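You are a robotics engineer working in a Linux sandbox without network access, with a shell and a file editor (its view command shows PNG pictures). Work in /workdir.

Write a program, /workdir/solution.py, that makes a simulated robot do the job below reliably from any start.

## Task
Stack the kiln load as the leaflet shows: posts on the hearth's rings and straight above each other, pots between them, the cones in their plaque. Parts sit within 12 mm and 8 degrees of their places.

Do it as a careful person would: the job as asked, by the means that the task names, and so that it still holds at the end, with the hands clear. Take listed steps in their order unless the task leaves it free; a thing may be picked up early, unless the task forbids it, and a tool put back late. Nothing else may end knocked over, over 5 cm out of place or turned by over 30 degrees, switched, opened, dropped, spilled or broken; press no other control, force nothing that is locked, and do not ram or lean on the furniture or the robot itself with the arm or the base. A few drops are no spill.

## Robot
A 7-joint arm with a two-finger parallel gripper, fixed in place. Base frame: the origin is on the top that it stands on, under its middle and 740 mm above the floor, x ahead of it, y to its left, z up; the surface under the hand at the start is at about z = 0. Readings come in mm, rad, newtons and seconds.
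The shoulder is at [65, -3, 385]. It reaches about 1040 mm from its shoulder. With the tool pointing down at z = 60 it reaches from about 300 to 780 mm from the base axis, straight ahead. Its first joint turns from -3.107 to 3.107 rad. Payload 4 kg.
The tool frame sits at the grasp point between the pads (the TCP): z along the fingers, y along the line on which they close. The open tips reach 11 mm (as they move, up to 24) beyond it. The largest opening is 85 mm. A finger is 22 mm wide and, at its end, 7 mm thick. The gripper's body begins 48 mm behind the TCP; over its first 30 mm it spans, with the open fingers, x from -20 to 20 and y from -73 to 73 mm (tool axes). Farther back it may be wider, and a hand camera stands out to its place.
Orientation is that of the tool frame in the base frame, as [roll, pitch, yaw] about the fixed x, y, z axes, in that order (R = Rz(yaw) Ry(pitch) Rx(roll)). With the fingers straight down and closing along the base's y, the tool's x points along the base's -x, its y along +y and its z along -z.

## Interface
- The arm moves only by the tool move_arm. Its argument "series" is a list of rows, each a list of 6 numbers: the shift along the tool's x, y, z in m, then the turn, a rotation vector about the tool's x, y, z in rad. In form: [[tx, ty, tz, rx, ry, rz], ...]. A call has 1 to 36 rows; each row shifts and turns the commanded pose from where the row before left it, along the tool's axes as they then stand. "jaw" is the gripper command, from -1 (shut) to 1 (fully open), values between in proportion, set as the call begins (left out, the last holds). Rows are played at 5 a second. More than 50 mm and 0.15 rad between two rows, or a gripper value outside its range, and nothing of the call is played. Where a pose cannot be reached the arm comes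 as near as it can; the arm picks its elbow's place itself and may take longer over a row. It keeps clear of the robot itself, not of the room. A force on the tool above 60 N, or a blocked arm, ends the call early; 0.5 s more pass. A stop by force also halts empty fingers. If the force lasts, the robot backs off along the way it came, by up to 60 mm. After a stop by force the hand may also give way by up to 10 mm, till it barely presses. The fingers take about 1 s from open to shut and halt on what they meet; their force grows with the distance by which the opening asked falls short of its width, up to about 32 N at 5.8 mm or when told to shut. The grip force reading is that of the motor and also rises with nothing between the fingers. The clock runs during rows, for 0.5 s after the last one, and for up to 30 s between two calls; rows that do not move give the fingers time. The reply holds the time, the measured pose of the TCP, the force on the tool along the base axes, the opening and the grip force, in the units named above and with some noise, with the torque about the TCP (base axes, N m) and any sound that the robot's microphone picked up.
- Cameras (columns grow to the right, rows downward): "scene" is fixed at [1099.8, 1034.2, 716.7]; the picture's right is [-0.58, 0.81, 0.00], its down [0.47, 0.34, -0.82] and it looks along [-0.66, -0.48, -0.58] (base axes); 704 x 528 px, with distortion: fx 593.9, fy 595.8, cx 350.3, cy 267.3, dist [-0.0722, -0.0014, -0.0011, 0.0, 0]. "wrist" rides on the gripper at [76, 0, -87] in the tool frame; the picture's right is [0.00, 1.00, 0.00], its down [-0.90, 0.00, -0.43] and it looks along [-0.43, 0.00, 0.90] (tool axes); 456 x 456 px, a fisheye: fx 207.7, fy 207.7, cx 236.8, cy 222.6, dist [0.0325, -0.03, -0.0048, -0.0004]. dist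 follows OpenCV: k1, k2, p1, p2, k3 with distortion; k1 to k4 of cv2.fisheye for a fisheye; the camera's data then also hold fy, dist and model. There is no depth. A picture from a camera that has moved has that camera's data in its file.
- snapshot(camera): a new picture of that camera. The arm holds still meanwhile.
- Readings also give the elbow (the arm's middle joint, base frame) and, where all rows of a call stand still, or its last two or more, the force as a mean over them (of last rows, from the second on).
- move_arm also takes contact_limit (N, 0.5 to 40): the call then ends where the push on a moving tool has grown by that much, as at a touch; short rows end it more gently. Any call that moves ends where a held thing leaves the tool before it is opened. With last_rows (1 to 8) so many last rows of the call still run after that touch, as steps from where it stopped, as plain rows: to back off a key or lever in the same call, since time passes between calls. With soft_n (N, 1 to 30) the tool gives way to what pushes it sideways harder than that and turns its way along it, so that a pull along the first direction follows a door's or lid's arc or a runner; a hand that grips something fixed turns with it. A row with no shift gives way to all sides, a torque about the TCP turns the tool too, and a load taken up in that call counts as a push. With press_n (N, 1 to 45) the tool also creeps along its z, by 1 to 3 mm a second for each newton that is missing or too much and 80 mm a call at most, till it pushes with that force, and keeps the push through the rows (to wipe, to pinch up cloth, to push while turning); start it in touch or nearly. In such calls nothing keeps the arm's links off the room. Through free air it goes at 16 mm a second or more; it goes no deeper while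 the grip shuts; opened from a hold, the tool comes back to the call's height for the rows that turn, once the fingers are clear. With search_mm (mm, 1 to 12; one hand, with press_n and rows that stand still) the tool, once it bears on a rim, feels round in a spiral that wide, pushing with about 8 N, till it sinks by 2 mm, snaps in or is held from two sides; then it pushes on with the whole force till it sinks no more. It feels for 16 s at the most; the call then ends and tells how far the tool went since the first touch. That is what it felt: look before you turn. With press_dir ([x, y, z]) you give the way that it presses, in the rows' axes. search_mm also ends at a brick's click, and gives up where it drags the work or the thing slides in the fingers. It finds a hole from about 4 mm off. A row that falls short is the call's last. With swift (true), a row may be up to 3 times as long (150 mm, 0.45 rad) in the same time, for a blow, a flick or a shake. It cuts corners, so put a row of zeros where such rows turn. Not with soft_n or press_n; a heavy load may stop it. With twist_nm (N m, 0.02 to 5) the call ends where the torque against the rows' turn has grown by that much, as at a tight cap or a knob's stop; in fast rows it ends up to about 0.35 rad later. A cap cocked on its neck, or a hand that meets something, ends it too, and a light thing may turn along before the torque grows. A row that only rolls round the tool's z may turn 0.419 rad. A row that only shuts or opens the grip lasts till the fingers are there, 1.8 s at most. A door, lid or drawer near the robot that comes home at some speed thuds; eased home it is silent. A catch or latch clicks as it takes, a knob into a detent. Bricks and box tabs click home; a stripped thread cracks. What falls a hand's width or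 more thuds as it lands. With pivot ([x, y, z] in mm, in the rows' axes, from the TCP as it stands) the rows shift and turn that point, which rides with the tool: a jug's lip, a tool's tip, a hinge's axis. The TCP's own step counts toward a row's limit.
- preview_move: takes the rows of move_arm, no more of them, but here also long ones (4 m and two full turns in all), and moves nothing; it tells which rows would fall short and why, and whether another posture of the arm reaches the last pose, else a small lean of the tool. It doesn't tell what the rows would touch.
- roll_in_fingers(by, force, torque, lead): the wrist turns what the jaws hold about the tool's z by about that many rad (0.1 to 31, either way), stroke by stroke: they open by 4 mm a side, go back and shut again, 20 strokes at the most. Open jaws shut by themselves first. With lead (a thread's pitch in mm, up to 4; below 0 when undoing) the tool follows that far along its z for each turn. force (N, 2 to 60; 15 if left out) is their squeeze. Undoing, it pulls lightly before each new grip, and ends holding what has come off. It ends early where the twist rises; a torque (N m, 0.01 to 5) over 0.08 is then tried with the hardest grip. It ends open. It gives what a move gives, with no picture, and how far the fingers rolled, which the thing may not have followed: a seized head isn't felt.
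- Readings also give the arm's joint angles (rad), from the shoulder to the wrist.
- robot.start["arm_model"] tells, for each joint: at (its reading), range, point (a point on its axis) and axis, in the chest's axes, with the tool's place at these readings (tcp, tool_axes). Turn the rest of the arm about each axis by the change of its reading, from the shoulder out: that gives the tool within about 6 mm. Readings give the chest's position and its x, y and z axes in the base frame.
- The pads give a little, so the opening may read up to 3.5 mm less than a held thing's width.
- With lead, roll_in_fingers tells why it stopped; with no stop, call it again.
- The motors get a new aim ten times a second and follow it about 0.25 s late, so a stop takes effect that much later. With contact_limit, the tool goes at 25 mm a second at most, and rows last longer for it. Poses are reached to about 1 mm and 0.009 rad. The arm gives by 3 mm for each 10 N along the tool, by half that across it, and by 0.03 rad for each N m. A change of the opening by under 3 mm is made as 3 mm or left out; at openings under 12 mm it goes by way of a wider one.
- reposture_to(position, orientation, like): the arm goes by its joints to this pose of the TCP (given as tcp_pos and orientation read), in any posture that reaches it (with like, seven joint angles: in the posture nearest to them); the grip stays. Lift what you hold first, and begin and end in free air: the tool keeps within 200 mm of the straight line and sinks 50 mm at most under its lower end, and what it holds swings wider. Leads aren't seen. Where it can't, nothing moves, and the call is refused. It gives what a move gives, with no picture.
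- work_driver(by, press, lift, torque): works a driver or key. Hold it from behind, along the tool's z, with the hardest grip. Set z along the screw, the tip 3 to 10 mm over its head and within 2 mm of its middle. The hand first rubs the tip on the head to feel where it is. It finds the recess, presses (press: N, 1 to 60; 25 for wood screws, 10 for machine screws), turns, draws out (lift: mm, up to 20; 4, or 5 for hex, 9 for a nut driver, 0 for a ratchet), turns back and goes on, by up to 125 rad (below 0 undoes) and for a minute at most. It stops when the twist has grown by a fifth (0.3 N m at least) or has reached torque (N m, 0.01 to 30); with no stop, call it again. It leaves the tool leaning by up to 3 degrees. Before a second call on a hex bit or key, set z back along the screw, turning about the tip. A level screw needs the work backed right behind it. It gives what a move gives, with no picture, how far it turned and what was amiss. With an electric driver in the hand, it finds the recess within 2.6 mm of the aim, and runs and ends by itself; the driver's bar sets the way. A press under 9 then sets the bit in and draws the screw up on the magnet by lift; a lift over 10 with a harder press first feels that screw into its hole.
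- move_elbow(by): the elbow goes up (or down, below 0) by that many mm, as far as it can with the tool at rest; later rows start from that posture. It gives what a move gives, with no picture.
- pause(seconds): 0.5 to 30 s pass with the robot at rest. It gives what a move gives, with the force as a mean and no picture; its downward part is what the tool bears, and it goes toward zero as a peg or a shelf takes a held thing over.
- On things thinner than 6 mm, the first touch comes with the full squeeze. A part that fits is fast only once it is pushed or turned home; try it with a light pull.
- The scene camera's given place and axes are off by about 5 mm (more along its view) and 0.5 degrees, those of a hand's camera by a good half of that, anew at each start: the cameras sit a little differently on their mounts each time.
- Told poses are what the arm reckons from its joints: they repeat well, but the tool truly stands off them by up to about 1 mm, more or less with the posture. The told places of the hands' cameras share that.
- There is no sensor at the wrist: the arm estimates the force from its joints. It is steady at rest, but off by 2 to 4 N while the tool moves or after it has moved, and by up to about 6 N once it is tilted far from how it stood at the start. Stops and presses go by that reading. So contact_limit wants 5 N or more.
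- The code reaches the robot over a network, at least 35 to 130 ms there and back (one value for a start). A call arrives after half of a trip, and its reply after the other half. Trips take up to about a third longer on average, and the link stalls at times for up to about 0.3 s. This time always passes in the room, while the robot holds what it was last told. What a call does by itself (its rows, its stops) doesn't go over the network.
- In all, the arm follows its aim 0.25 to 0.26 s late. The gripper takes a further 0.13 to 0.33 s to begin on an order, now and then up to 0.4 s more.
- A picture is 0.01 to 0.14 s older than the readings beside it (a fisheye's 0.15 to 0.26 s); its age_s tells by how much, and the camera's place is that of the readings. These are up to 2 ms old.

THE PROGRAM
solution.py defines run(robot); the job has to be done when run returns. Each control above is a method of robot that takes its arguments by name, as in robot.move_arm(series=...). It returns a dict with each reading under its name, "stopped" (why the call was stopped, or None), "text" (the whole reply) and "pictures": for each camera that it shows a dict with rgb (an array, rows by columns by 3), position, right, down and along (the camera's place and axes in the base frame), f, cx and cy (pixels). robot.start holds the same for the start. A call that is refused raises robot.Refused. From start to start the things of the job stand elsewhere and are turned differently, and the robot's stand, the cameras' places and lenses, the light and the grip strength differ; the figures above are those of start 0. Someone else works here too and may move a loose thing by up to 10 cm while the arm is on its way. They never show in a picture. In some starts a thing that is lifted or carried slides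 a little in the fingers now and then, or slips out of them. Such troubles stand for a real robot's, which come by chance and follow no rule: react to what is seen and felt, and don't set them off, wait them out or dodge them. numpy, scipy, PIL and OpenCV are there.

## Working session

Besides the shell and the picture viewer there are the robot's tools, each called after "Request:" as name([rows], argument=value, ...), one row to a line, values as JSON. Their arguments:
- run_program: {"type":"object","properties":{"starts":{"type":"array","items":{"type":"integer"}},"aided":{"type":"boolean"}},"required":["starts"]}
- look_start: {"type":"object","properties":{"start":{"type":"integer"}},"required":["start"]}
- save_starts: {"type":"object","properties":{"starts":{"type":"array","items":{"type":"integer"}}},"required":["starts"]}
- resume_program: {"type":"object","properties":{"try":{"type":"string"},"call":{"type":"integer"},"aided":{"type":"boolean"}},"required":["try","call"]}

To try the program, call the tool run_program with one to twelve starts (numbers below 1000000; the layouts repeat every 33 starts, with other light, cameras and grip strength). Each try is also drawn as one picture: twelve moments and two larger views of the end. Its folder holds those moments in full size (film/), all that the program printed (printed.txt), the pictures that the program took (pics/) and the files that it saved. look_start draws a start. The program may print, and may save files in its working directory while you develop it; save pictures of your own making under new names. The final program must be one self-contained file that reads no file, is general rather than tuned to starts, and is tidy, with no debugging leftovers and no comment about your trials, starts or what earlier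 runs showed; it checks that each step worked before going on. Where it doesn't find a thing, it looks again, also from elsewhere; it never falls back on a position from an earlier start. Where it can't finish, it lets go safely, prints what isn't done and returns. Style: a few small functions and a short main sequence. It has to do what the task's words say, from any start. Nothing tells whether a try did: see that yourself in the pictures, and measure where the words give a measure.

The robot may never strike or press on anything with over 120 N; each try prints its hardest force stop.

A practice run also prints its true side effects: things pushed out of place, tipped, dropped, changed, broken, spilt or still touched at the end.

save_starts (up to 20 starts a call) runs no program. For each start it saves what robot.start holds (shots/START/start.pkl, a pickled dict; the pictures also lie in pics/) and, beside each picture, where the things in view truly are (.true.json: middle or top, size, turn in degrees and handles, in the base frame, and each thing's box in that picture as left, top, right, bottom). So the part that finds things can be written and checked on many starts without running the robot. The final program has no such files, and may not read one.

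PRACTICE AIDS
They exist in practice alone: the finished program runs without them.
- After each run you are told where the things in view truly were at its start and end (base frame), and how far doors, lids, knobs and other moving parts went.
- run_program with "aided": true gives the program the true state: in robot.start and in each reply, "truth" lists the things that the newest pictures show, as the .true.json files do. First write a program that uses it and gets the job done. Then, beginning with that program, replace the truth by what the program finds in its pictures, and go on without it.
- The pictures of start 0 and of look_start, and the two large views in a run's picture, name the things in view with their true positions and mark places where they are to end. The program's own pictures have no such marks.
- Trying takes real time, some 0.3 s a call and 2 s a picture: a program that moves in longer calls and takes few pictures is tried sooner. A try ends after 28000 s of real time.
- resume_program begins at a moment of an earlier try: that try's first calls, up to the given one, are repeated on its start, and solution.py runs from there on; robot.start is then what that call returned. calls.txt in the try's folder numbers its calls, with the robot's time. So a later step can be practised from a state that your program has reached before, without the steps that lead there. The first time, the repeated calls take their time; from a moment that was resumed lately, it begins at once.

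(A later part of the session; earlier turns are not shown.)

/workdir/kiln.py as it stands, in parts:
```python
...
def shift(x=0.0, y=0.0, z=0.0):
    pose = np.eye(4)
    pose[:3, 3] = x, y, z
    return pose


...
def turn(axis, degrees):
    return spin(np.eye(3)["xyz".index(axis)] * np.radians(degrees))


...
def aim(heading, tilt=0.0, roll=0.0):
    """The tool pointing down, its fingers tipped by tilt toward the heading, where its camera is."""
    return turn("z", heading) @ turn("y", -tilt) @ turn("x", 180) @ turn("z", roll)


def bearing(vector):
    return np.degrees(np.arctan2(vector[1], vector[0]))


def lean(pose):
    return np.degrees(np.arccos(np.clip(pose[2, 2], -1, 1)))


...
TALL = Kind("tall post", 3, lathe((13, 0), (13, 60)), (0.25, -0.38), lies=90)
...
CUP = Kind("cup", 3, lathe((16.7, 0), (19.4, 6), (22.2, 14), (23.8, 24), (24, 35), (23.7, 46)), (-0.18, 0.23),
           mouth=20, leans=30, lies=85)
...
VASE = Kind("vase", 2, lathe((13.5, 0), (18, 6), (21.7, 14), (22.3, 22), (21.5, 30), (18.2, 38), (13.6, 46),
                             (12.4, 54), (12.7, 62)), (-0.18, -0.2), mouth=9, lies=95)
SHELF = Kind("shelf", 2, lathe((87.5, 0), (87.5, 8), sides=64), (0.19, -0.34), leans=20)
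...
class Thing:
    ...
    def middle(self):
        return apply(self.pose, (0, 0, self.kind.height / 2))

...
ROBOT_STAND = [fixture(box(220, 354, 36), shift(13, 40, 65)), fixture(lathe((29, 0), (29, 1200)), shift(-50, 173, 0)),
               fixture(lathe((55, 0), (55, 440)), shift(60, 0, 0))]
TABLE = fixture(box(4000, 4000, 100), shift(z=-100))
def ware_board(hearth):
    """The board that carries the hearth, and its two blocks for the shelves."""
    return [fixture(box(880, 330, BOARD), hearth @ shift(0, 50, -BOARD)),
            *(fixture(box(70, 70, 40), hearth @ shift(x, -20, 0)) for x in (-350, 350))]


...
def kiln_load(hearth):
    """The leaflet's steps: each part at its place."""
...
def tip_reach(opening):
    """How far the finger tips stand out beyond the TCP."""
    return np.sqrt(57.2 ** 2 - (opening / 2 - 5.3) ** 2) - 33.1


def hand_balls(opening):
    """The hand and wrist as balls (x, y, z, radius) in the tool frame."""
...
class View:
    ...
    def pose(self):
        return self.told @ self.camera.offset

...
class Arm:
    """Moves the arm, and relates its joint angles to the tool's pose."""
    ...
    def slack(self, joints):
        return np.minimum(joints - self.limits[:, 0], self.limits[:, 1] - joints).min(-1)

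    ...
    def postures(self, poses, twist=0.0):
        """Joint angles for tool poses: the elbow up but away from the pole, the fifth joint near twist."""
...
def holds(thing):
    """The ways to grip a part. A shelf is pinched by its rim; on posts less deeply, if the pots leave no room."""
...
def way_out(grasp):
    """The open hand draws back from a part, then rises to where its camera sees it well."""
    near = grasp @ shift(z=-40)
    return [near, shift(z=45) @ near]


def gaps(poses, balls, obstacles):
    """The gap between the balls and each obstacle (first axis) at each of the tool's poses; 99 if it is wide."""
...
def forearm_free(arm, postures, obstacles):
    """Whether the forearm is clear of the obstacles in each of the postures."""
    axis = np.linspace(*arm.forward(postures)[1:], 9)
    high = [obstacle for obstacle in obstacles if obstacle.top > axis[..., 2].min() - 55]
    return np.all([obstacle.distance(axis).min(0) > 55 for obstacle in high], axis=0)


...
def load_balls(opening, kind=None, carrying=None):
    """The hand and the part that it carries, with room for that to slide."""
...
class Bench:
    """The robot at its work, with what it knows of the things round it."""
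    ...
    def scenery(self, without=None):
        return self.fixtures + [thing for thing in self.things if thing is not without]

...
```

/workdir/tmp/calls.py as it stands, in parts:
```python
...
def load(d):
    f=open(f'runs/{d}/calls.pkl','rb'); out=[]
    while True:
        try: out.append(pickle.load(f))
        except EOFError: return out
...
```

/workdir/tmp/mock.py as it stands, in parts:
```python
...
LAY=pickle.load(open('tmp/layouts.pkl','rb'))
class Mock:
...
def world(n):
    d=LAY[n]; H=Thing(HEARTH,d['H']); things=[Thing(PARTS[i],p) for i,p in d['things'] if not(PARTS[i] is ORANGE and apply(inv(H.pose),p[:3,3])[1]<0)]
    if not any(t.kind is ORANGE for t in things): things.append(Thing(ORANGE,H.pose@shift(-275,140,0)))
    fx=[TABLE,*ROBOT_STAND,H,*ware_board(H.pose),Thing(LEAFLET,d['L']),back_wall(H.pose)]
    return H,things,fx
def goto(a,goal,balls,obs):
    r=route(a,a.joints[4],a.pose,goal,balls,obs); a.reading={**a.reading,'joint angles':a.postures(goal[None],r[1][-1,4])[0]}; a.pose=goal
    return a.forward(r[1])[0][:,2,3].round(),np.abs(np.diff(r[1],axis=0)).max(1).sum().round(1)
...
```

```bash
cd /workdir && cat src/f_job.py; cat src/rec.py
```

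```text
# ---------------------------------------------------------------- keeping track

OVERHEAD = (0, -20, 90, 0)      # the hand's x, y, heading and tilt, from the hearth
LOOKOUTS = [[(-230, 0, 100, 0), (-60, 150, 10, 0), OVERHEAD, (210, 10, 45, 15)],
            [(-300, 100, 60, 0), (-150, -40, 150, 0), (60, 120, 45, 15), (260, -80, 0, 15)]]
CLEAR_FIT = 0.7                 # a fit that is good enough to show that a part has shifted
CAMERA_FREEDOM = np.array([3, 3, 3, 0.006, 0.006, 0.006])


def fills(thing, place):
    """Whether the thing sits well at the place."""
    offset, repeat = inv(place.pose) @ thing.pose, thing.kind.repeat
    twist = np.radians((bearing(offset[:3, 0]) + repeat / 2) % repeat - repeat / 2) if repeat else 0
    return thing.kind is place.kind and thing.upright and max(norm(offset[:3, 3]), abs(twist) * thing.kind.radius) < 6


def refit(thing, views, trust=0.0):
    """Brings a thing's pose up to date if the fit is better than trust. False if the views show it to be gone."""
    kind, views = thing.kind, [view for view in views if unit(view.pose[:3, 3] - thing.middle)[2] > 0.35]
    if match(thing, views)[2] < 0.5:
        return True
    free = freedom(kind) if thing.upright else freedom(kind, rise=2, tilt=0.1)
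    guesses = [thing.pose @ turn("z", yaw) for yaw in ((0, -20, 20) if kind in CONES else (0,))]
    seen = best_fit(kind, guesses, views, free)
    edges = match(seen, views)[0]
    if edges < 0.8:
        guesses = [step @ pose for step in ring_of_shifts(9) for pose in guesses]
        other = best_fit(kind, guesses + [seen.pose @ kind.flip] * bool(kind.mouth), views, free)
        seen = other if quality(other, views) > max(edges + 0.15, 0.6) else seen
    say('   refit', thing.kind.name, (seen.pose - thing.pose)[:3, 3], round(np.degrees(norm(rotvec(inv(thing.pose) @ seen.pose))), 1), np.array(match(seen, views)), seen.pose[:3, 3])  # DEV
    least = 0.3 if kind in CONES else 0.45
    if quality(seen, views) > max(least, trust):
        thing.pose = seen.pose
    return quality(seen, views) > least


class Bench:
    """The robot at its work, with what it knows of the things round it."""

    def __init__(self, robot):
        self.robot, self.arm, self.camera = robot, Arm(robot), Camera()
        self.fixtures, self.things, self.load = [TABLE, *ROBOT_STAND], [], []
        self.hearth = self.board = self.blocks = None

    def scenery(self, without=None):
        return self.fixtures + [thing for thing in self.things if thing is not without]

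    def undone(self):
        return [place for place in self.load if not any(fills(thing, place) for thing in self.things)]

    def loose(self):
        return [thing for thing in self.things if not any(fills(thing, place) for place in self.load)]

    def look(self):
        picture = self.robot.snapshot(camera="wrist")["pictures"]["wrist"]
        say('   picture', self.robot.count, 't', self.arm.reading['clock'])  # DEV
        return View(picture, self.camera, self.arm.measured, self.arm.width)

    def look_at_scene(self):
        return View(self.robot.snapshot(camera="scene")["pictures"]["scene"], Camera())

    def travel(self, goal, opening=0, carried=None):
        """Goes over everything to above the goal, with the carried thing or with room to open the fingers."""
        arm = self.arm
        balls = (load_balls(arm.width, carried.kind, inv(carried.pose) @ arm.pose) if carried
                 else load_balls(max(arm.width, opening)))
        way = route(arm, arm.joints[4], arm.pose, goal, balls, self.scenery(carried))
        if way is None:
            raise Trouble("no free way")
        raised, (first, *postures) = way
        if apart(raised, arm.pose) > 1:
            arm.go(raised)
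        for posture in [first] * int(np.abs(first - arm.joints).max() > 0.4) + postures:
            arm.swing(posture)

    def survey(self, lookouts):
        views = []
        for x, y, heading, tilt in lookouts:
            with suppress(Trouble):
                self.travel(self.hearth.pose @ shift(x, y, 260) @ aim(heading, tilt), opening=85)
                self.arm.go(self.arm.pose, opening=85)
                views.append(self.look())
        return views

    def locate_hearth(self, scene, view):
        """By the scene camera's picture; else by a new one, or by the wrist camera from one side to the other."""
        hearth = find_hearth([scene]) or find_hearth([self.look_at_scene()])
        views = [view]
        for heading in () if hearth else (75, 45, 15):
            self.travel(turn("z", heading) @ shift(500, 0, 380) @ aim(0))
            self.arm.go(self.arm.pose)
            views.append(self.look())
        self.hearth = hearth or find_hearth(views)
        if self.hearth is None:
            raise Trouble("the hearth was not found")

    def calibrate(self, views):
        """Fits the hearth to the wrist camera's views, and with it how that camera sits. False if they disagree."""
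        guesses = [shift(x, y) @ self.hearth.pose for x, y in product(range(-45, 46, 15), repeat=2)]
        self.camera.offset = np.eye(4)
        self.hearth = best_fit(HEARTH, guesses, views, freedom(HEARTH))
        adjust([self.hearth], views, freedom(HEARTH), camera_freedom=CAMERA_FREEDOM, reaches=(6, 5, 4, 3, 2, 2))
        say('calibrated', self.hearth.pose[:3, 3], np.array(match(self.hearth, views)))  # DEV
        return match(self.hearth, views)[0] > 0.62

    def get_bearings(self):
        """Finds the hearth and the leaflet, learns how the wrist camera sits, and finds the parts."""
        scene = View(self.robot.start["pictures"]["scene"], Camera())
        views = [View(self.robot.start["pictures"]["wrist"], self.camera, self.arm.measured, self.arm.width)]
        self.arm.get_ready()
        self.locate_hearth(scene, views[0])
        room_for_leaflet = fixture(box(800, 250, 265), self.hearth.pose @ shift(0, -350, -BOARD))
        self.fixtures += [room_for_leaflet, back_wall(self.hearth.pose)]
        for lookouts in LOOKOUTS:
            views += self.survey(lookouts)
            if self.calibrate(views):
                break
        else:
            raise Trouble("the hearth was not made out clearly")
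        self.furnish(views, scene)
        self.take_stock(views)
        adjust([self.hearth, *(thing for thing in self.things if thing.upright)], views, freedom(HEARTH),
               camera_freedom=CAMERA_FREEDOM, reaches=(3, 2, 2, 1.5, 1.5))
        self.furnish(views, scene)
        say('hearth', self.hearth.pose[:3, 3], bearing(self.hearth.pose[:3, 0]), 'camera', self.camera.offset[:3, 3], rotvec(self.camera.offset) * 1000, self.camera.cast)  # DEV
        self.account_for_all(views)

    def furnish(self, views, scene):
        """Sets out what goes with the hearth, and takes the light's colour from the board."""
        self.board, *self.blocks = ware_board(self.hearth.pose)
        leaflet, wall = find_leaflet(views + [scene], self.hearth), back_wall(self.hearth.pose)
        self.fixtures = [TABLE, *ROBOT_STAND, self.hearth, self.board, *self.blocks, leaflet, wall]
        self.load = kiln_load(self.hearth.pose)
        points = apply(self.board.pose, list(product(range(-420, 421, 20), range(-150, 151, 20), [BOARD])))
        tints = [sample(view.tints, view.project(points))[view.shows(view.project(points))] for view in views]
        self.camera.cast = np.median(np.vstack(tints), axis=0) - BOARD_TINT

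    def showing(self, thing, views):
        """The views in which nothing stands before the thing or lies on it."""
        top = apply(thing.pose, np.outer((0.8, 1), (0, 0, thing.kind.height)))
        return [view for view in views if not any(other.distance(np.linspace(top, view.pose[:3, 3], 60)).min() < 3
                                                  for other in self.scenery(thing))]

    def top_of(self, base):
        """The base, or the highest shelf over it."""
        shelves = [thing for thing in self.things if thing.kind is SHELF and base.under(thing.middle)]
        return max([base, *shelves], key=lambda thing: thing.top)

    def floors(self, kind):
        """What a loose part of the kind may be on. Posts and sockets count as a small floor for the part due there."""
        raised = self.blocks if kind is SHELF else [self.top_of(base) for base in (self.hearth, *self.blocks)]
        due = [place for place in self.undone()[:1] if place.kind is kind and kind in (SHELF, *CONES)]
        return [self.board, *raised, *(fixture(box(50, 50, 0.1), place.pose) for place in due)]

    def take_stock(self, views):
        """Checks the parts that are built in, and finds the others anew."""
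        loose = self.loose()
        self.things = [thing for thing in self.things
                       if thing not in loose and refit(thing, self.showing(thing, views), CLEAR_FIT)]
        for kind in PARTS:
            missing = kind.count - sum(thing.kind is kind for thing in self.things)
            for thing in find_parts(kind, missing, views, self.floors(kind), self.scenery()) if missing else []:
                say('   found', kind.name, thing.middle, round(lean(thing.pose)), round(quality(thing, views), 2))  # DEV
                self.things.append(thing)

    def account_for_all(self, views=None):
        """Takes stock, and again from elsewhere if a part is missing."""
        views = views or self.survey(LOOKOUTS[0])
        self.take_stock(views)
        if len(self.things) < len(self.load):
            with suppress(Trouble):
                self.arm.get_ready()
            self.take_stock(views + self.survey(LOOKOUTS[1]))

    def check(self, view):
        """Makes sure that the parts nearby which the view shows are still where they were."""
        for thing in self.things:
            if norm(thing.middle - view.pose[:3, 3]) < 300 and self.showing(thing, [view]):
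                edges, _, shown = match(thing, [view])
                if shown > 0.8 and edges < 0.25 and not refit(thing, [view], CLEAR_FIT):
                    raise Trouble(f"a {thing.kind.name} has moved")


# ---------------------------------------------------------------- choosing what to do

def free_spots(bench, thing):
    """A few spots on the board with room for the thing, near it and within easy reach."""
    points = apply(bench.board.pose, list(product(range(-400, 401, 40), range(-120, 121, 40), [BOARD + 20])))
    room = np.min([other.distance(points) for other in bench.scenery() if other.top > BOARD + 1], axis=0)
    room -= thing.kind.radius
    costs = norm(points - thing.middle, axis=1) + 2 * np.maximum(norm(points, axis=1) - 650, 0)
    costs += 1000 * (room < 20) - 4 * np.minimum(room, 60)
    spots = []
    for _ in range(5):
        best = points[np.argmin(costs)]
        spots.append(np.r_[best[:2], BOARD])
        costs[norm(points - best, axis=1) < 110] = np.inf
    return spots


def places_aside(bench, thing):
    """Free places for a part: upright on the board or on a block; for a fallen one also stages on its way there."""
    kind, spots = thing.kind, free_spots(bench, thing)
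    on_blocks = [block.pose @ turn("z", yaw) @ shift(0, 15, bench.top_of(block).top - BOARD)
                 for block, yaw in product(bench.blocks, range(0, 360, 90))
                 if all(other.kind is SHELF or not block.under(other.middle) for other in bench.things)]
    stages = [(yaw, kind.lies) for yaw in (90, 20, 160) if thing.inverted]
    stages += [(-90, lean(thing.pose))] * int(thing.fallen)
    laid = [tipped(kind, spot, bearing(spot) + yaw, tilt, bench.board) for yaw, tilt in stages for spot in spots]
    return [Thing(kind, pose) for pose in [shift(*spot) for spot in spots] + on_blocks + laid]


def choose_move(bench, skip):
    """The leaflet's next step if it can be done; else a part is stood up or put aside to make way for it."""
    place, loose = bench.undone()[0], bench.loose()
    if place.kind in CONES:
        sockets = apply(next(thing for thing in bench.things if thing.kind is PLAQUE).pose, SOCKETS)[:, :2]
        place.pose[:2, 3] = min(sockets, key=lambda socket: norm(socket - place.pose[:2, 3]))
    strays = [thing for thing in loose if bench.hearth.under(thing.middle)]
    wanted = strays or [thing for thing in loose if thing.kind is place.kind]
    if place.kind is SHELF:
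        wanted = sorted(wanted, key=lambda shelf: norm(shelf.middle))[-1:]
    ready = [thing for thing in wanted if thing.kind is place.kind and not thing.fallen]
    say('STEP', place.kind.name, place.pose[:3, 3], len(strays), len(wanted), len(ready))  # DEV
    move = plan_move(bench.arm, ready, place, bench.scenery(), skip)
    neighbours = [other for thing in wanted for other in (bench.things if strays else loose)
                  if other.distance(thing.corners).min() < 50 and other.top > thing.corners[:, 2].min() + 5]
    aside = (plan_move(bench.arm, [thing], spot, bench.scenery(), skip) for thing in dict.fromkeys(wanted + neighbours)
             if thing.kind is not SHELF for spot in places_aside(bench, thing))
    move = move or next(filter(None, aside), None)
    if move is None:
        raise Trouble(f"no {place.kind.name} was found that can be brought to its place")
    return move


# ---------------------------------------------------------------- the job

def take_aim(bench, move, poses):
    """Looks at the part from the poses and shifts the grasp to suit. False if it is then out of reach or room."""
    thing, expected, views = move.thing, move.thing.pose, []
    for pose in poses:
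        bench.arm.go(pose, step=20, opening=move.hold.opening)
        views.append(bench.look())
    if not refit(thing, views):
        raise Trouble(f"the {thing.kind.name} is not where it was")
    bench.check(views[-1])
    move.grasp = thing.pose @ inv(expected) @ move.grasp
    ways = np.array([move.grasp, *way_out(move.grasp)])
    return (bench.arm.slack(bench.arm.postures(ways)).min() > 0.05
            and gaps(ways, hand_balls(move.hold.opening), bench.scenery(thing)).min() > 0)


def square_up(arm, move):
    """A cone caught askew keeps the fingers wider apart. It is gripped anew, turned the way that narrows them."""
    yaw = 5
    for _ in range(4):
        width = arm.width
        if not 0.3 < width - move.hold.width < 4:
            return
        arm.go(opening=move.hold.opening)
        move.grasp = move.thing.pose @ turn("z", yaw) @ inv(move.thing.pose) @ move.grasp
        arm.go(move.grasp)
        arm.play([], opening=0)
        say('   squared', yaw, width, arm.width)  # DEV
        yaw = yaw if arm.width < width else -yaw


def pick_up(bench, move):
    """Closes in on the part, grips it and lifts it off. False if the move has to be planned anew."""
    arm, thing, hold, hover = bench.arm, move.thing, move.hold, way_out(move.grasp)[-1]
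    bench.travel(hover, opening=hold.opening)
    beside = [] if thing.upright else [shift(z=18) @ hover @ shift(y=side) for side in (-35, 35)]
    if not take_aim(bench, move, [pose for pose in beside if arm.slack(arm.postures(pose[None])) > 0.1] or [hover]):
        return False
    arm.go(way_out(move.grasp)[-1])
    if not take_aim(bench, move, way_out(move.grasp)[:1]):
        return False
    arm.go(way_out(move.grasp)[0], move.grasp, step=5, contact_limit=10)
    arm.play([], opening=0)
    if thing.kind in CONES:
        square_up(arm, move)
    say('   grip', arm.width, arm.reading['grip_force'], arm.reading['ft_force'], (inv(move.grasp) @ arm.measured)[:3, 3])  # DEV
    if thing.kind is not SHELF and abs(arm.width - hold.width) > 4:
        arm.go(opening=hold.opening)
        raise Trouble(f"the fingers missed the {thing.kind.name}")
    arm.go(*(way_in(arm, move, bench.board, bench.scenery(thing)) or lift_off(thing, move.grasp)), step=15)
    thing.pose = arm.pose @ inv(hold.carrying)
    say('   lifted', arm.width, arm.reading['mean force'])  # DEV
    DROP(bench, move, 'lifted')  # DEV
    return True


def lower(arm, kind, release):
    """Lowers the held part till it stands. A cone is tried here and there till it goes deeper than its socket's rim."""
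    arm.go(shift(z=ABOVE) @ release)
    goals, rim = [release], 6.5
    if kind in CONES and release[2, 3] > CARRY_LEVEL:
        goals += [step @ release for step in (*ring_of_shifts(1.3), np.eye(4), *ring_of_shifts(2.6))]
    for goal in goals:
        if goal is not release:
            arm.go(shift(z=9) @ arm.pose, shift(z=arm.pose[2, 3] + 9 - goal[2, 3]) @ goal)
        touched = arm.feel_down(shift(z=-6 if kind is SHELF else -12) @ goal)
        height = (arm.measured - release)[2, 3]
        rim = max(rim, height)
        say('   touch', (arm.measured - release)[:3, 3], arm.reading['ft_force'], touched, arm.width)  # DEV
        if kind is SHELF and arm.holding and height < 6:
            return arm.go(release)
        if touched and arm.holding and (len(goals) == 1 or height < rim - 3.5):
            return None
    raise Trouble(f"the {kind.name} did not come to stand")


def check_grip(arm, move):
    if abs(arm.width - move.hold.width) > 4:
        raise Trouble(f"the {move.thing.kind.name} is not held as it should be")


def set_down(bench, move):
    """Carries the part to its place, lets go once it stands there, and looks at it."""
    arm, thing = bench.arm, move.thing
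    check_grip(arm, move)
    bench.travel(shift(z=ABOVE) @ move.release, carried=thing)
    DROP(bench, move, 'carried')  # DEV
    check_grip(arm, move)
    lower(arm, thing.kind, move.release)
    arm.go(opening=move.hold.release)
    thing.pose = move.goal
    near, hover = way_out(arm.pose)
    arm.go(near, near, hover, step=20)
    for view in bench.survey([OVERHEAD]) if thing.kind is SHELF else [bench.look()]:
        if not refit(thing, [view], CLEAR_FIT * (thing.kind in CONES)):
            raise Trouble(f"the {thing.kind.name} is not where it was put")
        bench.check(view)


def let_go(bench, move):
    """Puts back what the fingers still hold, and backs off."""
    arm = bench.arm
    if arm.holding:
        move.thing.pose = arm.pose @ inv(move.hold.carrying)
        with suppress(Trouble):
            bench.travel(lift_off(move.thing, move.grasp)[-1], carried=move.thing)
    if arm.holding:
        arm.feel_down(shift(z=-arm.pose[2, 3]) @ arm.pose)
        arm.play([], opening=move.hold.opening)
    arm.play(through([arm.pose, *way_out(arm.pose)], 20))


def build(bench):
    """Does move after move; after trouble it takes stock, and gives up if that keeps happening."""
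    troubles = 0
    for _ in range(2 * len(bench.load)):
        move = None
        try:
            move = choose_move(bench, skip=5 * max(troubles - 1, 0))
            say('   from', move.thing.kind.name, move.thing.pose[:3, 3], 'to', move.goal[:3, 3], 'tilt', round(180 - lean(move.grasp)), round(180 - lean(move.release)), 'width', move.hold.width)  # DEV
            if pick_up(bench, move):
                set_down(bench, move)
                troubles = 0
            if not bench.undone():
                bench.take_stock(bench.survey(LOOKOUTS[0][1::-1]))
        except Trouble as trouble:
            troubles += 1
            print(f"Looking again: {trouble}.")
            say('TROUBLE', trouble, bench.robot.count)  # DEV
            if move:
                let_go(bench, move)
            bench.account_for_all()
        if troubles > 4 or not bench.undone():
            return


def run(robot):
    robot = Recorder(robot); np.set_printoptions(precision=2, suppress=True, linewidth=200)  # DEV
    bench = Bench(robot)
    try:
        bench.get_bearings()
        build(bench)
    except Trouble as trouble:
        print(f"Not begun: {trouble}.")
    else:
        missing = ", ".join(place.kind.name for place in bench.undone())
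        print(f"Not in place: {missing}." if missing else "The kiln load is stacked.")


# ---- development recorder
import pickle as _pk, time as _time
_LOG = open('log.txt', 'w')
def say(*a): print(*a, file=_LOG, flush=True)
class Recorder:
    def __init__(s, robot):
        s.robot, s.start, s.Refused, s.file = robot, robot.start, robot.Refused, open('calls.pkl', 'wb')
        s.count = -1
        s.keep('start', {}, robot.start)
    def keep(s, name, kw, r):
        s.count += 1
        _pk.dump((name, kw, {**r, 'pictures': {c: {k: v for k, v in p.items() if k != 'rgb'} for c, p in r.get('pictures', {}).items()}}), s.file); s.file.flush()
    def __getattr__(s, name):
        def call(**kw):
            r = getattr(s.robot, name)(**kw); s.keep(name, kw, r); return r
        return call

KEYS = {0: 1099.8, 2: 771.2, 3: 475.3, 4: 651.5, 5: 905.9, 6: 828.0, 7: 463.7, 8: 329.6, 9: 666.7, 10: 394.0, 11: 486.2, 12: 559.9, 13: 440.2, 14: 93.0, 15: 823.4, 16: 322.5, 17: 475.7, 18: 747.1, 19: 708.4, 20: 108.9, 21: 422.6, 22: 267.7, 23: 779.5, 24: 408.5, 25: 1069.0, 26: 545.3, 27: 95.4, 28: 263.3, 29: 551.8, 30: 436.1, 31: -80.3, 32: 587.8, 34: 479.2}
SCHEDULE = {}
_seen = {}
def DROP(bench, move, when):
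    n = {v: k for k, v in KEYS.items()}.get(round(float(bench.robot.start['pictures']['scene']['position'][0]), 1))
    key = move.thing.kind.name, when
    _seen[key] = _seen.get(key, 0) + 1
    how = SCHEDULE.get(n, {}).get((*key, _seen[key]))
    if not how: return
    arm = bench.arm; say('DROP', n, key, how)
    if 'off' in how: move.release = shift(*how['off']) @ move.release; return
    if 'down' in how: arm.go(shift(z=how['down']) @ move.release)
    arm.go(shift(*how.get('by', (0, 0, 0))) @ arm.pose)
    arm.go(arm.pose @ turn('y', how.get('tilt', 0)), step=20)
    arm.go(opening=move.hold.opening); arm.go(shift(z=60) @ arm.pose); arm.go(opening=0)
_run = run
def run(robot):
    try: _run(robot)
    except Exception:
        import traceback; say(traceback.format_exc()); print('CRASH')

_state = {}
_init, _play, _pick = Bench.__init__, Arm.play, pick_up
def _init2(s, robot): _init(s, robot); _state['bench'] = s
def pick_up(bench, move): _state['move'] = move; return _pick(bench, move)
def _play2(s, poses, opening=None, **k):
    b, m = _state['bench'], _state.get('move')
    obs = b.scenery(m.thing if m else None)
    g = gaps(np.array([s.pose] + poses), hand_balls(s.width if not opening else opening), obs).min(1)
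    if g.min() < 2: say('   GAP', round(g.min(), 1), obs[g.argmin()].kind.name, 'with', m and m.thing.kind.name, 'call', b.robot.count + 1)
    return _play(s, poses, opening, **k)
Bench.__init__, Arm.play = _init2, _play2
```

```bash
cd /workdir && cat tmp/moved.py; echo ------; cat tmp/natmoves.py; echo ------; cat tmp/mock2.py; echo; ls tmp | tail -50; ls shots | head -50 | tr '\n' ' '
```

```text
import sys; sys.path.insert(0,'tmp')
from mock import *
rng=np.random.default_rng(int(sys.argv[1])); kiln.say=lambda *a:0; T0=time.time(); N=0
while time.time()-T0<float(sys.argv[2]):
    n=int(rng.choice(ALL)); H,things,fx=world(n); b=Bench(Mock(n)); b.hearth=H; b.board,*b.blocks=ware_board(H.pose); b.fixtures=[TABLE,*ROBOT_STAND,H,b.board,*b.blocks,fx[-1]]; b.load=kiln_load(H.pose)
    k=int(rng.integers(20)); place=b.load[k]
    if place.kind is SHELF: continue
    loose=list(things); 
    for p in b.load[:k]:
        c=[t for t in loose if t.kind is p.kind]; loose.remove(max(c,key=lambda t:norm(t.middle)) if p.kind is SHELF else c[rng.integers(len(c))])
    c=[t for t in loose if t.kind is place.kind]; t=c[rng.integers(len(c))]; b.things=[Thing(p.kind,p.pose) for p in b.load[:k]]+loose
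    for _ in range(200):
        xy=t.middle[:2]+apply(turn('z',rng.uniform(0,360)),(rng.uniform(30,100),0,0))[:2]
        pose=shift(*xy,BOARD)@turn('z',bearing(t.pose[:3,0])+rng.uniform(-30,30)); u=Thing(t.kind,pose)
        on=b.board.under(apply(pose,t.kind.rings[0]))
        if (t.pose[2,3]>3)!=on.all(): continue
        if not on.all():
            if b.board.under(u.corners,2).any(): continue
            u.pose=shift(z=-BOARD)@pose
        pts=apply(u.pose,np.linspace(t.kind.rings[0],t.kind.rings[-1],8).reshape(-1,3)); pts=np.r_[pts,u.corners,(pts+np.roll(pts,1,0))/2]
        gap=min(o.distance(pts*[1,1,0]+o.middle*[0,0,1] if o.kind is SHELF else pts).min() for o in b.scenery(t) if o is not TABLE and o is not b.board)
        if gap>float(sys.argv[3]) and not H.under(u.middle): break
    else: continue
    t.pose=u.pose; goto(b.arm,H.pose@shift(210,10,260)@aim(45,15),load_balls(85),b.scenery()); t0=time.time(); out=[]; start=t.pose[:3,3].round(); N+=1
    for step in range(26):
        try: m=choose_move(b,0)
        except Trouble: out.append('FAIL'); break
        direct=fills(Thing(m.thing.kind,m.goal),b.undone()[0])
        if not direct: out.append(f"{m.thing.kind.name[:3]}->{apply(inv(H.pose),m.goal[:3,3]).round().astype(int).tolist()} t{180-lean(m.grasp):.0f}")
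        m.thing.pose=m.goal
        if (direct and m.thing is t) or len(out)>5: break
    if out: print(n,k,t.kind.name,start,'rel',apply(inv(H.pose),start).round(),f'gap {gap:.0f} {time.time()-t0:.0f}s',*out,flush=True)
print('trials',N)
------
import re,glob,numpy as np
vec=lambda s: np.array(s.split(),float)
for f in sorted(glob.glob('runs/01[5-9]*/log.txt')+glob.glob('runs/02*/log.txt')):
    L=open(f).read().split('\n')
    if any(l.startswith('DROP') for l in L): continue
    H=next((vec(re.search(r'\[(.*?)\]',l)[1]) for l in L if l.startswith('hearth')),None)
    if H is None: continue
    before=[]
    for i,l in enumerate(L):
        m=re.match(r'\s+found (.*?) \[(.*?)\]',l)
        if l.startswith('TROUBLE') and 'not where it was' in l and 'put' not in l:
            fr=next(x for x in L[i::-1] if x.startswith('   from')); m=re.match(r'\s+from (.*?) \[(.*?)\]',fr); kind,p=m[1],vec(m[2])
            found=[]
            for x in L[i+1:]:
                if x.startswith('STEP'): break
                m=re.match(r'\s+found (.*?) \[(.*?)\] (\d+)',x)
                if m: found.append((m[1],vec(m[2]),m[3]))
            new=[x for x in found if x[0]==kind and all(np.linalg.norm(x[1][:2]-y[:2])>5 for y in before)]
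            for x in new[:1]:
                o=min([y for y in found if np.linalg.norm(y[1]-x[1])>3],key=lambda y:np.linalg.norm(y[1][:2]-x[1][:2])-87*(y[0]=='shelf'),default=None)
                print(f[5:-8],kind,(p-H)[:2].round(),'->',(x[1]-H).round(),'lean',x[2],'by',np.linalg.norm(p[:2]-x[1][:2]).round(),'nearest',o and (o[0],np.linalg.norm(o[1][:2]-x[1][:2]).round()))
        elif m: before.append(vec(m[2]))
------
import sys,warnings; warnings.filterwarnings('ignore')
from dev import *
import kiln
LAY=pickle.load(open('tmp/layouts.pkl','rb'))
class Mock:
    def __init__(s,n): s.start=lib.load(n)
def world(n):
    d=LAY[n]; H=Thing(HEARTH,d['H']); things=[Thing(PARTS[i],p) for i,p in d['things'] if not(PARTS[i] is ORANGE and apply(inv(H.pose),p[:3,3])[1]<0)]
    if not any(t.kind is ORANGE for t in things): things.append(Thing(ORANGE,H.pose@shift(-275,140,0)))
    fx=[TABLE,*ROBOT_STAND,H,*ware_board(H.pose),Thing(LEAFLET,d['L']),back_wall(H.pose)]
    return H,things,fx
def goto(a,goal,balls,obs):
    r=route(a,a.joints[4],a.pose,goal,balls,obs); a.reading={**a.reading,'joint angles':a.postures(goal[None],r[1][-1,4])[0]}; a.pose=goal
    return a.forward(r[1])[0][:,2,3].round(),np.abs(np.diff(r[1],axis=0)).max(1).sum().round(1)
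def line_to(a,goal): a.reading={**a.reading,'joint angles':a.postures(goal[None],a.joints[4])[0]}; a.pose=goal
def sim(n,verbose=False):
    H,things,fx=world(n); a=Arm(Mock(n)); done=[]; t0=time.time(); notes=[]
    rk=[]; kiln.say=lambda *x: rk.append(x[1]) if x[0]=='route' else 0
    cnt=[0]; old=kiln.rehearse
    def reh(*x): cnt[0]+=1; return old(*x)
    kiln.rehearse=reh
    goto(a,H.pose@shift(210,10,260)@aim(45,15),load_balls(85),fx+things)
    for place in kiln_load(H.pose):
        cnt[0]=0; rk.clear(); t1=time.time()
        sp=[t for t in things if t.kind is place.kind and t not in done]
        if place.kind is SHELF: sp=[max(sp,key=lambda t:norm(t.pose[:2,3]))]
        m=plan_move(a,sp,place,fx+things)
        if m is None:
            notes.append(f'FAIL {place.kind.name}'); t=next(t for t in things if t.kind is place.kind and t not in done); t.pose=place.pose; done.append(t); continue
        others=[t for t in fx+things if t is not m.thing]; near,hover=way_out(m.grasp); rel=m.release
        r1=goto(a,hover,load_balls(max(a.width,m.hold.opening)),fx+things); line_to(a,m.grasp); q1=a.joints; a.reading['gripper_width']=m.hold.width; t2=time.time(); wi=way_in(a,m,fx[len(ROBOT_STAND)+2],others); t2=time.time()-t2; line_to(a,(wi or lift_off(m.thing,m.grasp))[-1])
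        hp=apply(inv(H.pose),m.thing.middle)
        if place.kind.mouth and hp[1]>145: notes.append(f"{place.kind.name} {hp[:2].round()} L{lean(m.thing.pose):.0f} -> {apply(inv(H.pose),(Q:=Thing(place.kind,a.pose@inv(m.grasp)@m.thing.pose)).middle)[:2].round()} h{Q.corners[:,2].min()-12:.0f}"+(f" g{gaps(np.array(through(wi[1:]+[shift(z=150)@wi[-1]],5)),hand_balls(m.hold.width),others).min():.0f} {t2:.1f}s" if wi else f" none {t2:.1f}s"))
        r2=goto(a,shift(z=ABOVE)@rel,load_balls(m.hold.width,place.kind,m.hold.carrying),others); line_to(a,rel); q2=a.joints; line_to(a,way_out(rel)[-1])
        a.reading['gripper_width']=m.hold.release
        g1=gaps(np.array([m.grasp,near]),hand_balls(m.hold.opening),others).min(); g2=gaps(np.array([rel,way_out(rel)[0]]),hand_balls(m.hold.release),others).min()
        line=f"{place.kind.name} at {m.thing.pose[:2,3].round()} tilt {180-lean(m.grasp):.0f}/{180-lean(rel):.0f} az {(bearing(m.grasp[:3,2])+180-bearing(H.pose[:3,0]))%360:.0f}/{(bearing(rel[:3,2])+180-bearing(H.pose[:3,0]))%360:.0f} gap {g1:.0f}/{g2:.0f} tries {cnt[0]} r{rk[-2:]} {r2[0] if place.kind is SHELF else ''}"
        if verbose: print(line,f'w {m.hold.width} {r1} {r2}',q1,q2,f'{time.time()-t1:.1f}s',flush=True)
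        elif (sl:=a.slack(a.postures(np.array([m.grasp,*way_out(m.grasp)]))).min())<0.2: notes.append(f'SLACK {place.kind.name} {sl:.2f}')
        m.thing.pose=m.goal; done.append(m.thing)
    kiln.rehearse=old
    print(n,f'{time.time()-t0:.0f}s','; '.join(notes),flush=True)
if __name__=='__main__':
    for n in sys.argv[1:]: sim(int(n),len(sys.argv)==2)

restock.py
rp.py
s2067.py
same.py
shapes.py
shapes2.py
sheet.py
shelfw.py
shelves.py
slips.py
slips2.py
slips3.py
sp.py
src_lyingcone
src_v1
src_v10
src_v11
src_v12
src_v13
src_v14
src_v15
src_v16
src_v2
src_v3
src_v4
src_v5
src_v6
src_v7
src_v8
src_v9
st36.py
starts.pkl
startup.py
stats.py
stock.py
su.txt
t1.py
t2.py
t3.py
t4.py
t5.py
t6.py
t7.py
t8.py
tilts.py
trace.py
v026.py
v2054.py
vase18.py
wi.py
0 10 1000 1001 1002 1003 1004 1005 1006 1007 1008 1009 1010 1011 1012 1013 1014 1015 1016 1017 1018 1019 11 12 13 14 15 16 17 18 19 2 20 21 22 23 24 25 26 27 28 29 3 30 3000 3001 3002 3003 3004 3005 
```

```bash
cd /workdir && cat tmp/mock.py; cat src/devsay.py; ls
```

```text
import sys,warnings; warnings.filterwarnings('ignore')
from dev import *
import kiln
LAY=pickle.load(open('tmp/layouts.pkl','rb'))
class Mock:
    def __init__(s,n): s.start=lib.load(n)
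def world(n):
    d=LAY[n]; H=Thing(HEARTH,d['H']); things=[Thing(PARTS[i],p) for i,p in d['things'] if not(PARTS[i] is ORANGE and apply(inv(H.pose),p[:3,3])[1]<0)]
    if not any(t.kind is ORANGE for t in things): things.append(Thing(ORANGE,H.pose@shift(-275,140,0)))
    fx=[TABLE,*ROBOT_STAND,H,*ware_board(H.pose),Thing(LEAFLET,d['L']),back_wall(H.pose)]
    return H,things,fx
def goto(a,goal,balls,obs):
    r=route(a,a.joints[4],a.pose,goal,balls,obs); a.reading={**a.reading,'joint angles':a.postures(goal[None],r[1][-1,4])[0]}; a.pose=goal
    return a.forward(r[1])[0][:,2,3].round(),np.abs(np.diff(r[1],axis=0)).max(1).sum().round(1)
def line_to(a,goal): a.reading={**a.reading,'joint angles':a.postures(goal[None],a.joints[4])[0]}; a.pose=goal
def sim(n,verbose=False):
    H,things,fx=world(n); a=Arm(Mock(n)); done=[]; t0=time.time(); notes=[]
    rk=[]; kiln.say=lambda *x: rk.append(x[1]) if x[0]=='route' else 0
    cnt=[0]; old=kiln.rehearse
    def reh(*x): cnt[0]+=1; return old(*x)
    kiln.rehearse=reh
    goto(a,H.pose@shift(210,10,260)@aim(45,15),load_balls(85),fx+things)
    for place in kiln_load(H.pose):
        cnt[0]=0; rk.clear(); t1=time.time()
        sp=[t for t in things if t.kind is place.kind and t not in done]
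        if place.kind is SHELF: sp=[max(sp,key=lambda t:norm(t.pose[:2,3]))]
        m=plan_move(a,sp,place,fx+things)
        if m is None:
            notes.append(f'FAIL {place.kind.name}'); t=next(t for t in things if t.kind is place.kind and t not in done); t.pose=place.pose; done.append(t); continue
        others=[t for t in fx+things if t is not m.thing]; near,hover=way_out(m.grasp); rel=m.release
        r1=goto(a,hover,load_balls(max(a.width,m.hold.opening)),fx+things); line_to(a,m.grasp); q1=a.joints; line_to(a,lift_off(m.thing,m.grasp)[-1])
        r2=goto(a,shift(z=ABOVE)@rel,load_balls(m.hold.width,place.kind,m.hold.carrying),others); line_to(a,rel); q2=a.joints; line_to(a,way_out(rel)[-1])
        a.reading['gripper_width']=m.hold.release
        g1=gaps(np.array([m.grasp,near]),hand_balls(m.hold.opening),others).min(); g2=gaps(np.array([rel,way_out(rel)[0]]),hand_balls(m.hold.release),others).min()
        line=f"{place.kind.name} at {m.thing.pose[:2,3].round()} tilt {180-lean(m.grasp):.0f}/{180-lean(rel):.0f} az {(bearing(m.grasp[:3,2])+180-bearing(H.pose[:3,0]))%360:.0f}/{(bearing(rel[:3,2])+180-bearing(H.pose[:3,0]))%360:.0f} gap {g1:.0f}/{g2:.0f} tries {cnt[0]} r{rk[-2:]} {r2[0] if place.kind is SHELF else ''}"
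        if verbose: print(line,f'w {m.hold.width} {r1} {r2}',q1,q2,f'{time.time()-t1:.1f}s',flush=True)
        elif cnt[0]>1 or (min(g1,g2)<5 and place.kind not in CONES+[PLAQUE]) or place.kind is SHELF or 180-lean(rel)>40: notes.append(line)
        m.thing.pose=m.goal; done.append(m.thing)
    kiln.rehearse=old
    print(n,f'{time.time()-t0:.0f}s','; '.join(notes),flush=True)
if __name__=='__main__':
    for n in sys.argv[1:]: sim(int(n),len(sys.argv)==2)

def say(*a): pass
def DROP(bench, move, when): pass
__pycache__
build.sh
cal.py
core.py
dev.py
ed.py
kiln.py
lib.py
mk.sh
motion.py
pics
runs
shapefit.py
shots
solution.py
src
start0
tmp
```

```bash
cd /workdir && cat > tmp/s2135.py <<'E'
import sys; sys.path.insert(0,'tmp')
from mock import *
kiln.say=lambda *a:0
n=2135%33
H,things,fx=world(n); b=Bench(Mock(n)); b.hearth=H; b.board,*b.blocks=ware_board(H.pose); b.fixtures=[TABLE,*ROBOT_STAND,H,b.board,*b.blocks,*fx[-2:]]; b.load=kiln_load(H.pose)
for t in things: print(t.kind.name,t.middle.round())
cups=sorted([t for t in things if t.kind is CUP],key=lambda t:t.middle[0]); tall=[t for t in things if t.kind is TALL]
for t,p in zip(tall,b.load[:3]): t.pose=p.pose
cups[0].pose=b.load[3].pose; cups[1].pose=b.load[4].pose; c=cups[2]; c.pose=shift(829,517,12)
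v=max([t for t in things if t.kind is VASE],key=lambda t:t.middle[0]); v.pose=shift(611,332,12)
b.things=things; arm=b.arm
goto(arm,H.pose@shift(210,10,260)@aim(45,15),load_balls(85),b.scenery())
others=b.scenery(c)
for h in holds(c):
    turns=np.array([turn('z',y) for y in range(0,360,5)]); g=c.pose@turns@h.closing
    lifts=np.array([shift(z=r) for r in (3,25,50)])
    ways=np.array([[x,x@shift(z=-20),*way_out(x),*(lifts@x)] for x in g])
    P=arm.postures(ways.reshape(-1,4,4)); sl=arm.slack(P).reshape(len(g),-1).min(1); ff=np.broadcast_to(forearm_free(arm,P,others),len(P)).reshape(len(g),-1).all(1)
    room=gaps(ways,hand_balls(h.opening),others).min(-1)
    print('tilt',round(180-lean(h.closing)))
    for i in np.where(sl>0.0)[0]: print('   az',round(bearing(g[i][:3,2])),'slack',sl[i].round(2),'ff',ff[i],'room',room[:,i].min().round(1),others[room[:,i].argmin()].kind.name)
E
OMP_NUM_THREADS=1 PYTHONPATH=$PYTHONPATH:/workdir python3 tmp/s2135.py; diff <(cat src/[a-z]_*.py src/devsay.py) kiln.py | head -5
```

```text
tall post [598. 310.  42.]
cup [665. 314.  35.]
tall post [598. 400.  42.]
cup [663. 407.  35.]
tall post [598. 475.  42.]
cup [776. 514.  35.]
shelf [800. 380.  56.]
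short post [302. 325.  32.]
dish [237. 325.  26.]
short post [302. 400.  32.]
dish [237. 407.  26.]
short post [302. 475.  32.]
dish [448. 584.  26.]
shelf [100. 380.  56.]
vase [774. 585.  43.]
vase [668. 593.  43.]
yellow cone [ 64. 541.  42.]
orange cone [174. 540.  42.]
purple cone [116. 540.  42.]
plaque [287. 566.  20.]
tilt 45
   az 10 slack 0.17 ff True room 0.8 shelf
   az 15 slack 0.35 ff True room -0.2 shelf
   az 20 slack 0.44 ff True room -0.4 shelf
   az 25 slack 0.5 ff True room -0.4 shelf
   az 30 slack 0.53 ff True room -0.4 shelf
   az 35 slack 0.54 ff True room -0.4 shelf
   az 40 slack 0.52 ff True room -0.4 shelf
   az 45 slack 0.48 ff True room -0.4 shelf
   az 50 slack 0.41 ff True room -0.2 shelf
   az 55 slack 0.29 ff True room 0.9 shelf
tilt 60
   az 0 slack 0.13 ff True room -4.2 shelf
   az 5 slack 0.42 ff True room -4.7 shelf
   az 10 slack 0.57 ff True room -5.8 shelf
   az 15 slack 0.67 ff True room -6.1 shelf
   az 20 slack 0.7 ff True room -8.6 shelf
   az 25 slack 0.71 ff True room -10.0 shelf
   az 30 slack 0.72 ff True room -10.0 shelf
   az 35 slack 0.73 ff True room -10.8 shelf
   az 40 slack 0.72 ff True room -19.1 shelf
   az 45 slack 0.71 ff True room -19.1 shelf
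   az 50 slack 0.69 ff True room -19.1 shelf
   az 55 slack 0.64 ff True room -19.1 shelf
   az 60 slack 0.52 ff True room -19.1 shelf
   az 65 slack 0.33 ff True room -19.1 shelf
tilt 75
   az 0 slack 0.02 ff True room -11.7 shelf
   az 5 slack 0.42 ff False room -11.9 shelf
   az 10 slack 0.52 ff False room -11.9 shelf
   az 15 slack 0.56 ff False room -16.1 tall post
   az 20 slack 0.59 ff False room -11.9 shelf
   az 25 slack 0.6 ff False room -11.9 shelf
   az 30 slack 0.61 ff True room -16.0 shelf
   az 35 slack 0.61 ff True room -18.4 shelf
   az 40 slack 0.61 ff True room -21.9 shelf
   az 45 slack 0.6 ff True room -24.9 shelf
   az 50 slack 0.58 ff True room -24.9 shelf
   az 55 slack 0.54 ff True room -24.9 shelf
   az 60 slack 0.5 ff True room -24.9 shelf
   az 65 slack 0.31 ff False room -33.0 fixture
tilt 0
tilt 15
tilt 15
tilt 30
tilt 30
```

```bash
cd /workdir && cat > tmp/dead.py <<'E'
import sys; sys.path.insert(0,'tmp')
from mock import *
kiln.say=lambda *a:0
if len(sys.argv)>1 and sys.argv[1]=='lay':
    for n in sorted(LAY):
        H,things,fx=world(n)
        far=max([t for t in things if t.kind in (CUP,TALL)],key=lambda t:norm(t.middle[:2]))
        print(n,H.pose[:2,3].round(),round(bearing(H.pose[:3,0])),far.kind.name,far.middle[:2].round(),round(norm(far.middle[:2])))
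    sys.exit()
n=2135%33
H,things,fx=world(n); arm=Arm(Mock(n))
others=fx+[t for t in things if t.kind is SHELF]+[Thing(p.kind,p.pose) for p in kiln_load(H.pose)[:5]]
turns=np.array([turn('z',y) for y in range(0,360,15)])
def best(c,grips,tilts):
    top=-9
    for (width,height,beyond),tilt in product(grips,tilts):
        overlap=min(beyond,6) if abs(tilt)>40 else beyond
        tool=shift(0,0,height)@aim(0,tilt)@shift(z=overlap-tip_reach(width))
        g=c.pose@turns@tool
        lifts=np.array([shift(z=r) for r in (3,25,50)])
        ways=np.array([[x,x@shift(z=-20),*way_out(x),*(lifts@x)] for x in g])
        P=arm.postures(ways.reshape(-1,4,4)); ok=(arm.slack(P)*forearm_free(arm,P,others)).reshape(len(g),-1).min(1)>0.1
        if ok.any(): top=max(top,gaps(ways[ok],hand_balls(width+16),others).min(-1).min(0).max())
    return top
sh=max([t for t in things if t.kind is SHELF],key=lambda t:t.middle[0])
for name,grips,tilts in [('now',[(48,34,14)],(30,45,60,75)),('tilts',[(48,34,14)],(30,38,45,52,60,75)),('high',[(48,34,14),(48,40,12)],(30,45,60,75)),('both',[(48,34,14),(48,40,12)],(30,38,45,52,60,75))]:
    print(name); print('    ',*[f'{x:4d}' for x in range(750,890,15)])
    for y in range(475,610,15):
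        row=[]
        for x in range(750,890,15):
            c=Thing(CUP,shift(x,y,12))
            row.append('   .' if norm(c.middle[:2]-sh.middle[:2])<113 else f'{best(c,grips,tilts):4.0f}')
        print(y,' ',*row,flush=True)
E
export OMP_NUM_THREADS=1 PYTHONPATH=$PYTHONPATH:/workdir; python3 tmp/dead.py lay | awk '{printf "%s | ", $0} END{print ""}'; time python3 tmp/dead.py
```

```text
0 [450. 400.] 0 cup [663. 489.] 824 | 2 [450. 400.] 0 cup [663. 489.] 824 | 3 [350. 400.] 0 cup [567. 468.] 735 | 4 [450. 300.] 0 cup [663. 389.] 769 | 5 [450. 400.] 0 cup [663. 489.] 824 | 6 [450. 400.] 0 cup [663. 489.] 824 | 7 [450. 400.] 0 cup [663. 489.] 824 | 8 [450. 400.] 0 cup [663. 489.] 824 | 9 [450. 400.] 0 cup [663. 489.] 824 | 10 [450. 400.] 0 cup [663. 489.] 824 | 11 [450. 400.] 0 cup [663. 489.] 824 | 12 [450. 400.] 0 cup [663. 489.] 824 | 13 [400. 400.] 0 cup [616. 518.] 805 | 14 [400. 400.] 0 cup [613. 489.] 784 | 15 [ 531. -106.] -45 cup [ 744. -193.] 769 | 16 [450. 400.] 0 cup [663. 489.] 824 | 17 [450. 400.] 0 cup [663. 489.] 824 | 18 [450. 400.] 0 cup [663. 489.] 824 | 19 [450. 400.] 0 cup [661. 514.] 837 | 20 [450. 400.] 0 cup [725. 517.] 890 | 21 [450. 400.] 0 cup [663. 489.] 824 | 22 [450. 400.] 0 cup [692. 512.] 861 | 23 [450. 400.] 0 cup [776. 514.] 931 | 24 [450. 400.] 0 cup [665. 517.] 842 | 25 [450. 400.] 0 cup [663. 489.] 824 | 26 [450. 400.] 0 cup [663. 489.] 824 | 27 [400. 400.] 0 cup [613. 489.] 784 | 28 [450. 400.] 0 cup [663. 489.] 824 | 29 [450. 300.] 0 cup [663. 389.] 769 | 30 [450. 400.] 0 cup [663. 489.] 824 | 31 [400. 350.] 0 cup [613. 439.] 754 | 32 [450. 300.] 0 cup [663. 389.] 769 | 34 [450. 400.] 0 cup [663. 489.] 824 | 
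now
      750  765  780  795  810  825  840  855  870  885
475      .    .    .    .    .    .    .    .   -0   -0
490      3   -6    .    .    .    .   -6   -0   -0   -9
505     10    4   -0   -2   -1   -0   -0   -0   -9   -9
520     23   18   13    5    2    1    3    4   -3   -1
535     26   26   22   15   12   10   13   -1    3   -9
550     26   26   24   18   16   17    9    9    5    1
565     26   26   26   26   26   26   21   16   18   -9
580     26   26   26   26   26   24   24   24   -4   -9
595     26   26   26   26   24   24   24   -4   -9   -9
tilts
      750  765  780  795  810  825  840  855  870  885
475      .    .    .    .    .    .    .    .   -0   -0
490      3   -6    .    .    .    .   -5   -0   -0   -2
505     10    4   -0   -2   -1   -0   -0   -0   -2   -2
520     23   18   13    6    3    1    3    4   -2   -1
535     26   26   23   16   12   10   13    6    3   -9
550     26   26   25   18   16   17   13   16    5    1
565     26   26   26   26   26   26   22   16   18   -9
580     26   26   26   26   26   25   25   24   -4   -9
595     26   26   26   26   25   25   24   -4   -9   -9
high
      750  765  780  795  810  825  840  855  870  885
475      .    .    .    .    .    .    .    .    5    6
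490      3   -5    .    .    .    .   -2    4    6   -9
505     10    4    4    0    3    6    6    6    6   -7
520     23   18   14   13    7    8    7    8    2    4
535     32   32   27   17   15   14   17    4    7   -9
550     32   31   30   30   21   22   12   14    6    2
565     32   32   32   32   31   30   24   21   20    2
580     32   32   32   32   32   30   29   30    2   -9
595     32   32   32   32   30   30   30    2   -9   -9
both
      750  765  780  795  810  825  840  855  870  885
475      .    .    .    .    .    .    .    .    5    6
490      3   -5    .    .    .    .    0    4    6    4
505     10    5    4    3    3    6    6    6    6    4
520     23   18   15   13    9    8    7    8    4    4
535     32   32   27   19   15   14   17   11    7   -9
550     32   31   31   30   21   22   17   20    6    2
565     32   32   32   32   31   30   27   30   20    2
580     32   32   32   32   32   31   31   30    2   -9
595     32   32   32   32   31   31   30    2   -9   -9
real	0m14.515s
user	0m14.138s
sys	0m0.372s
```

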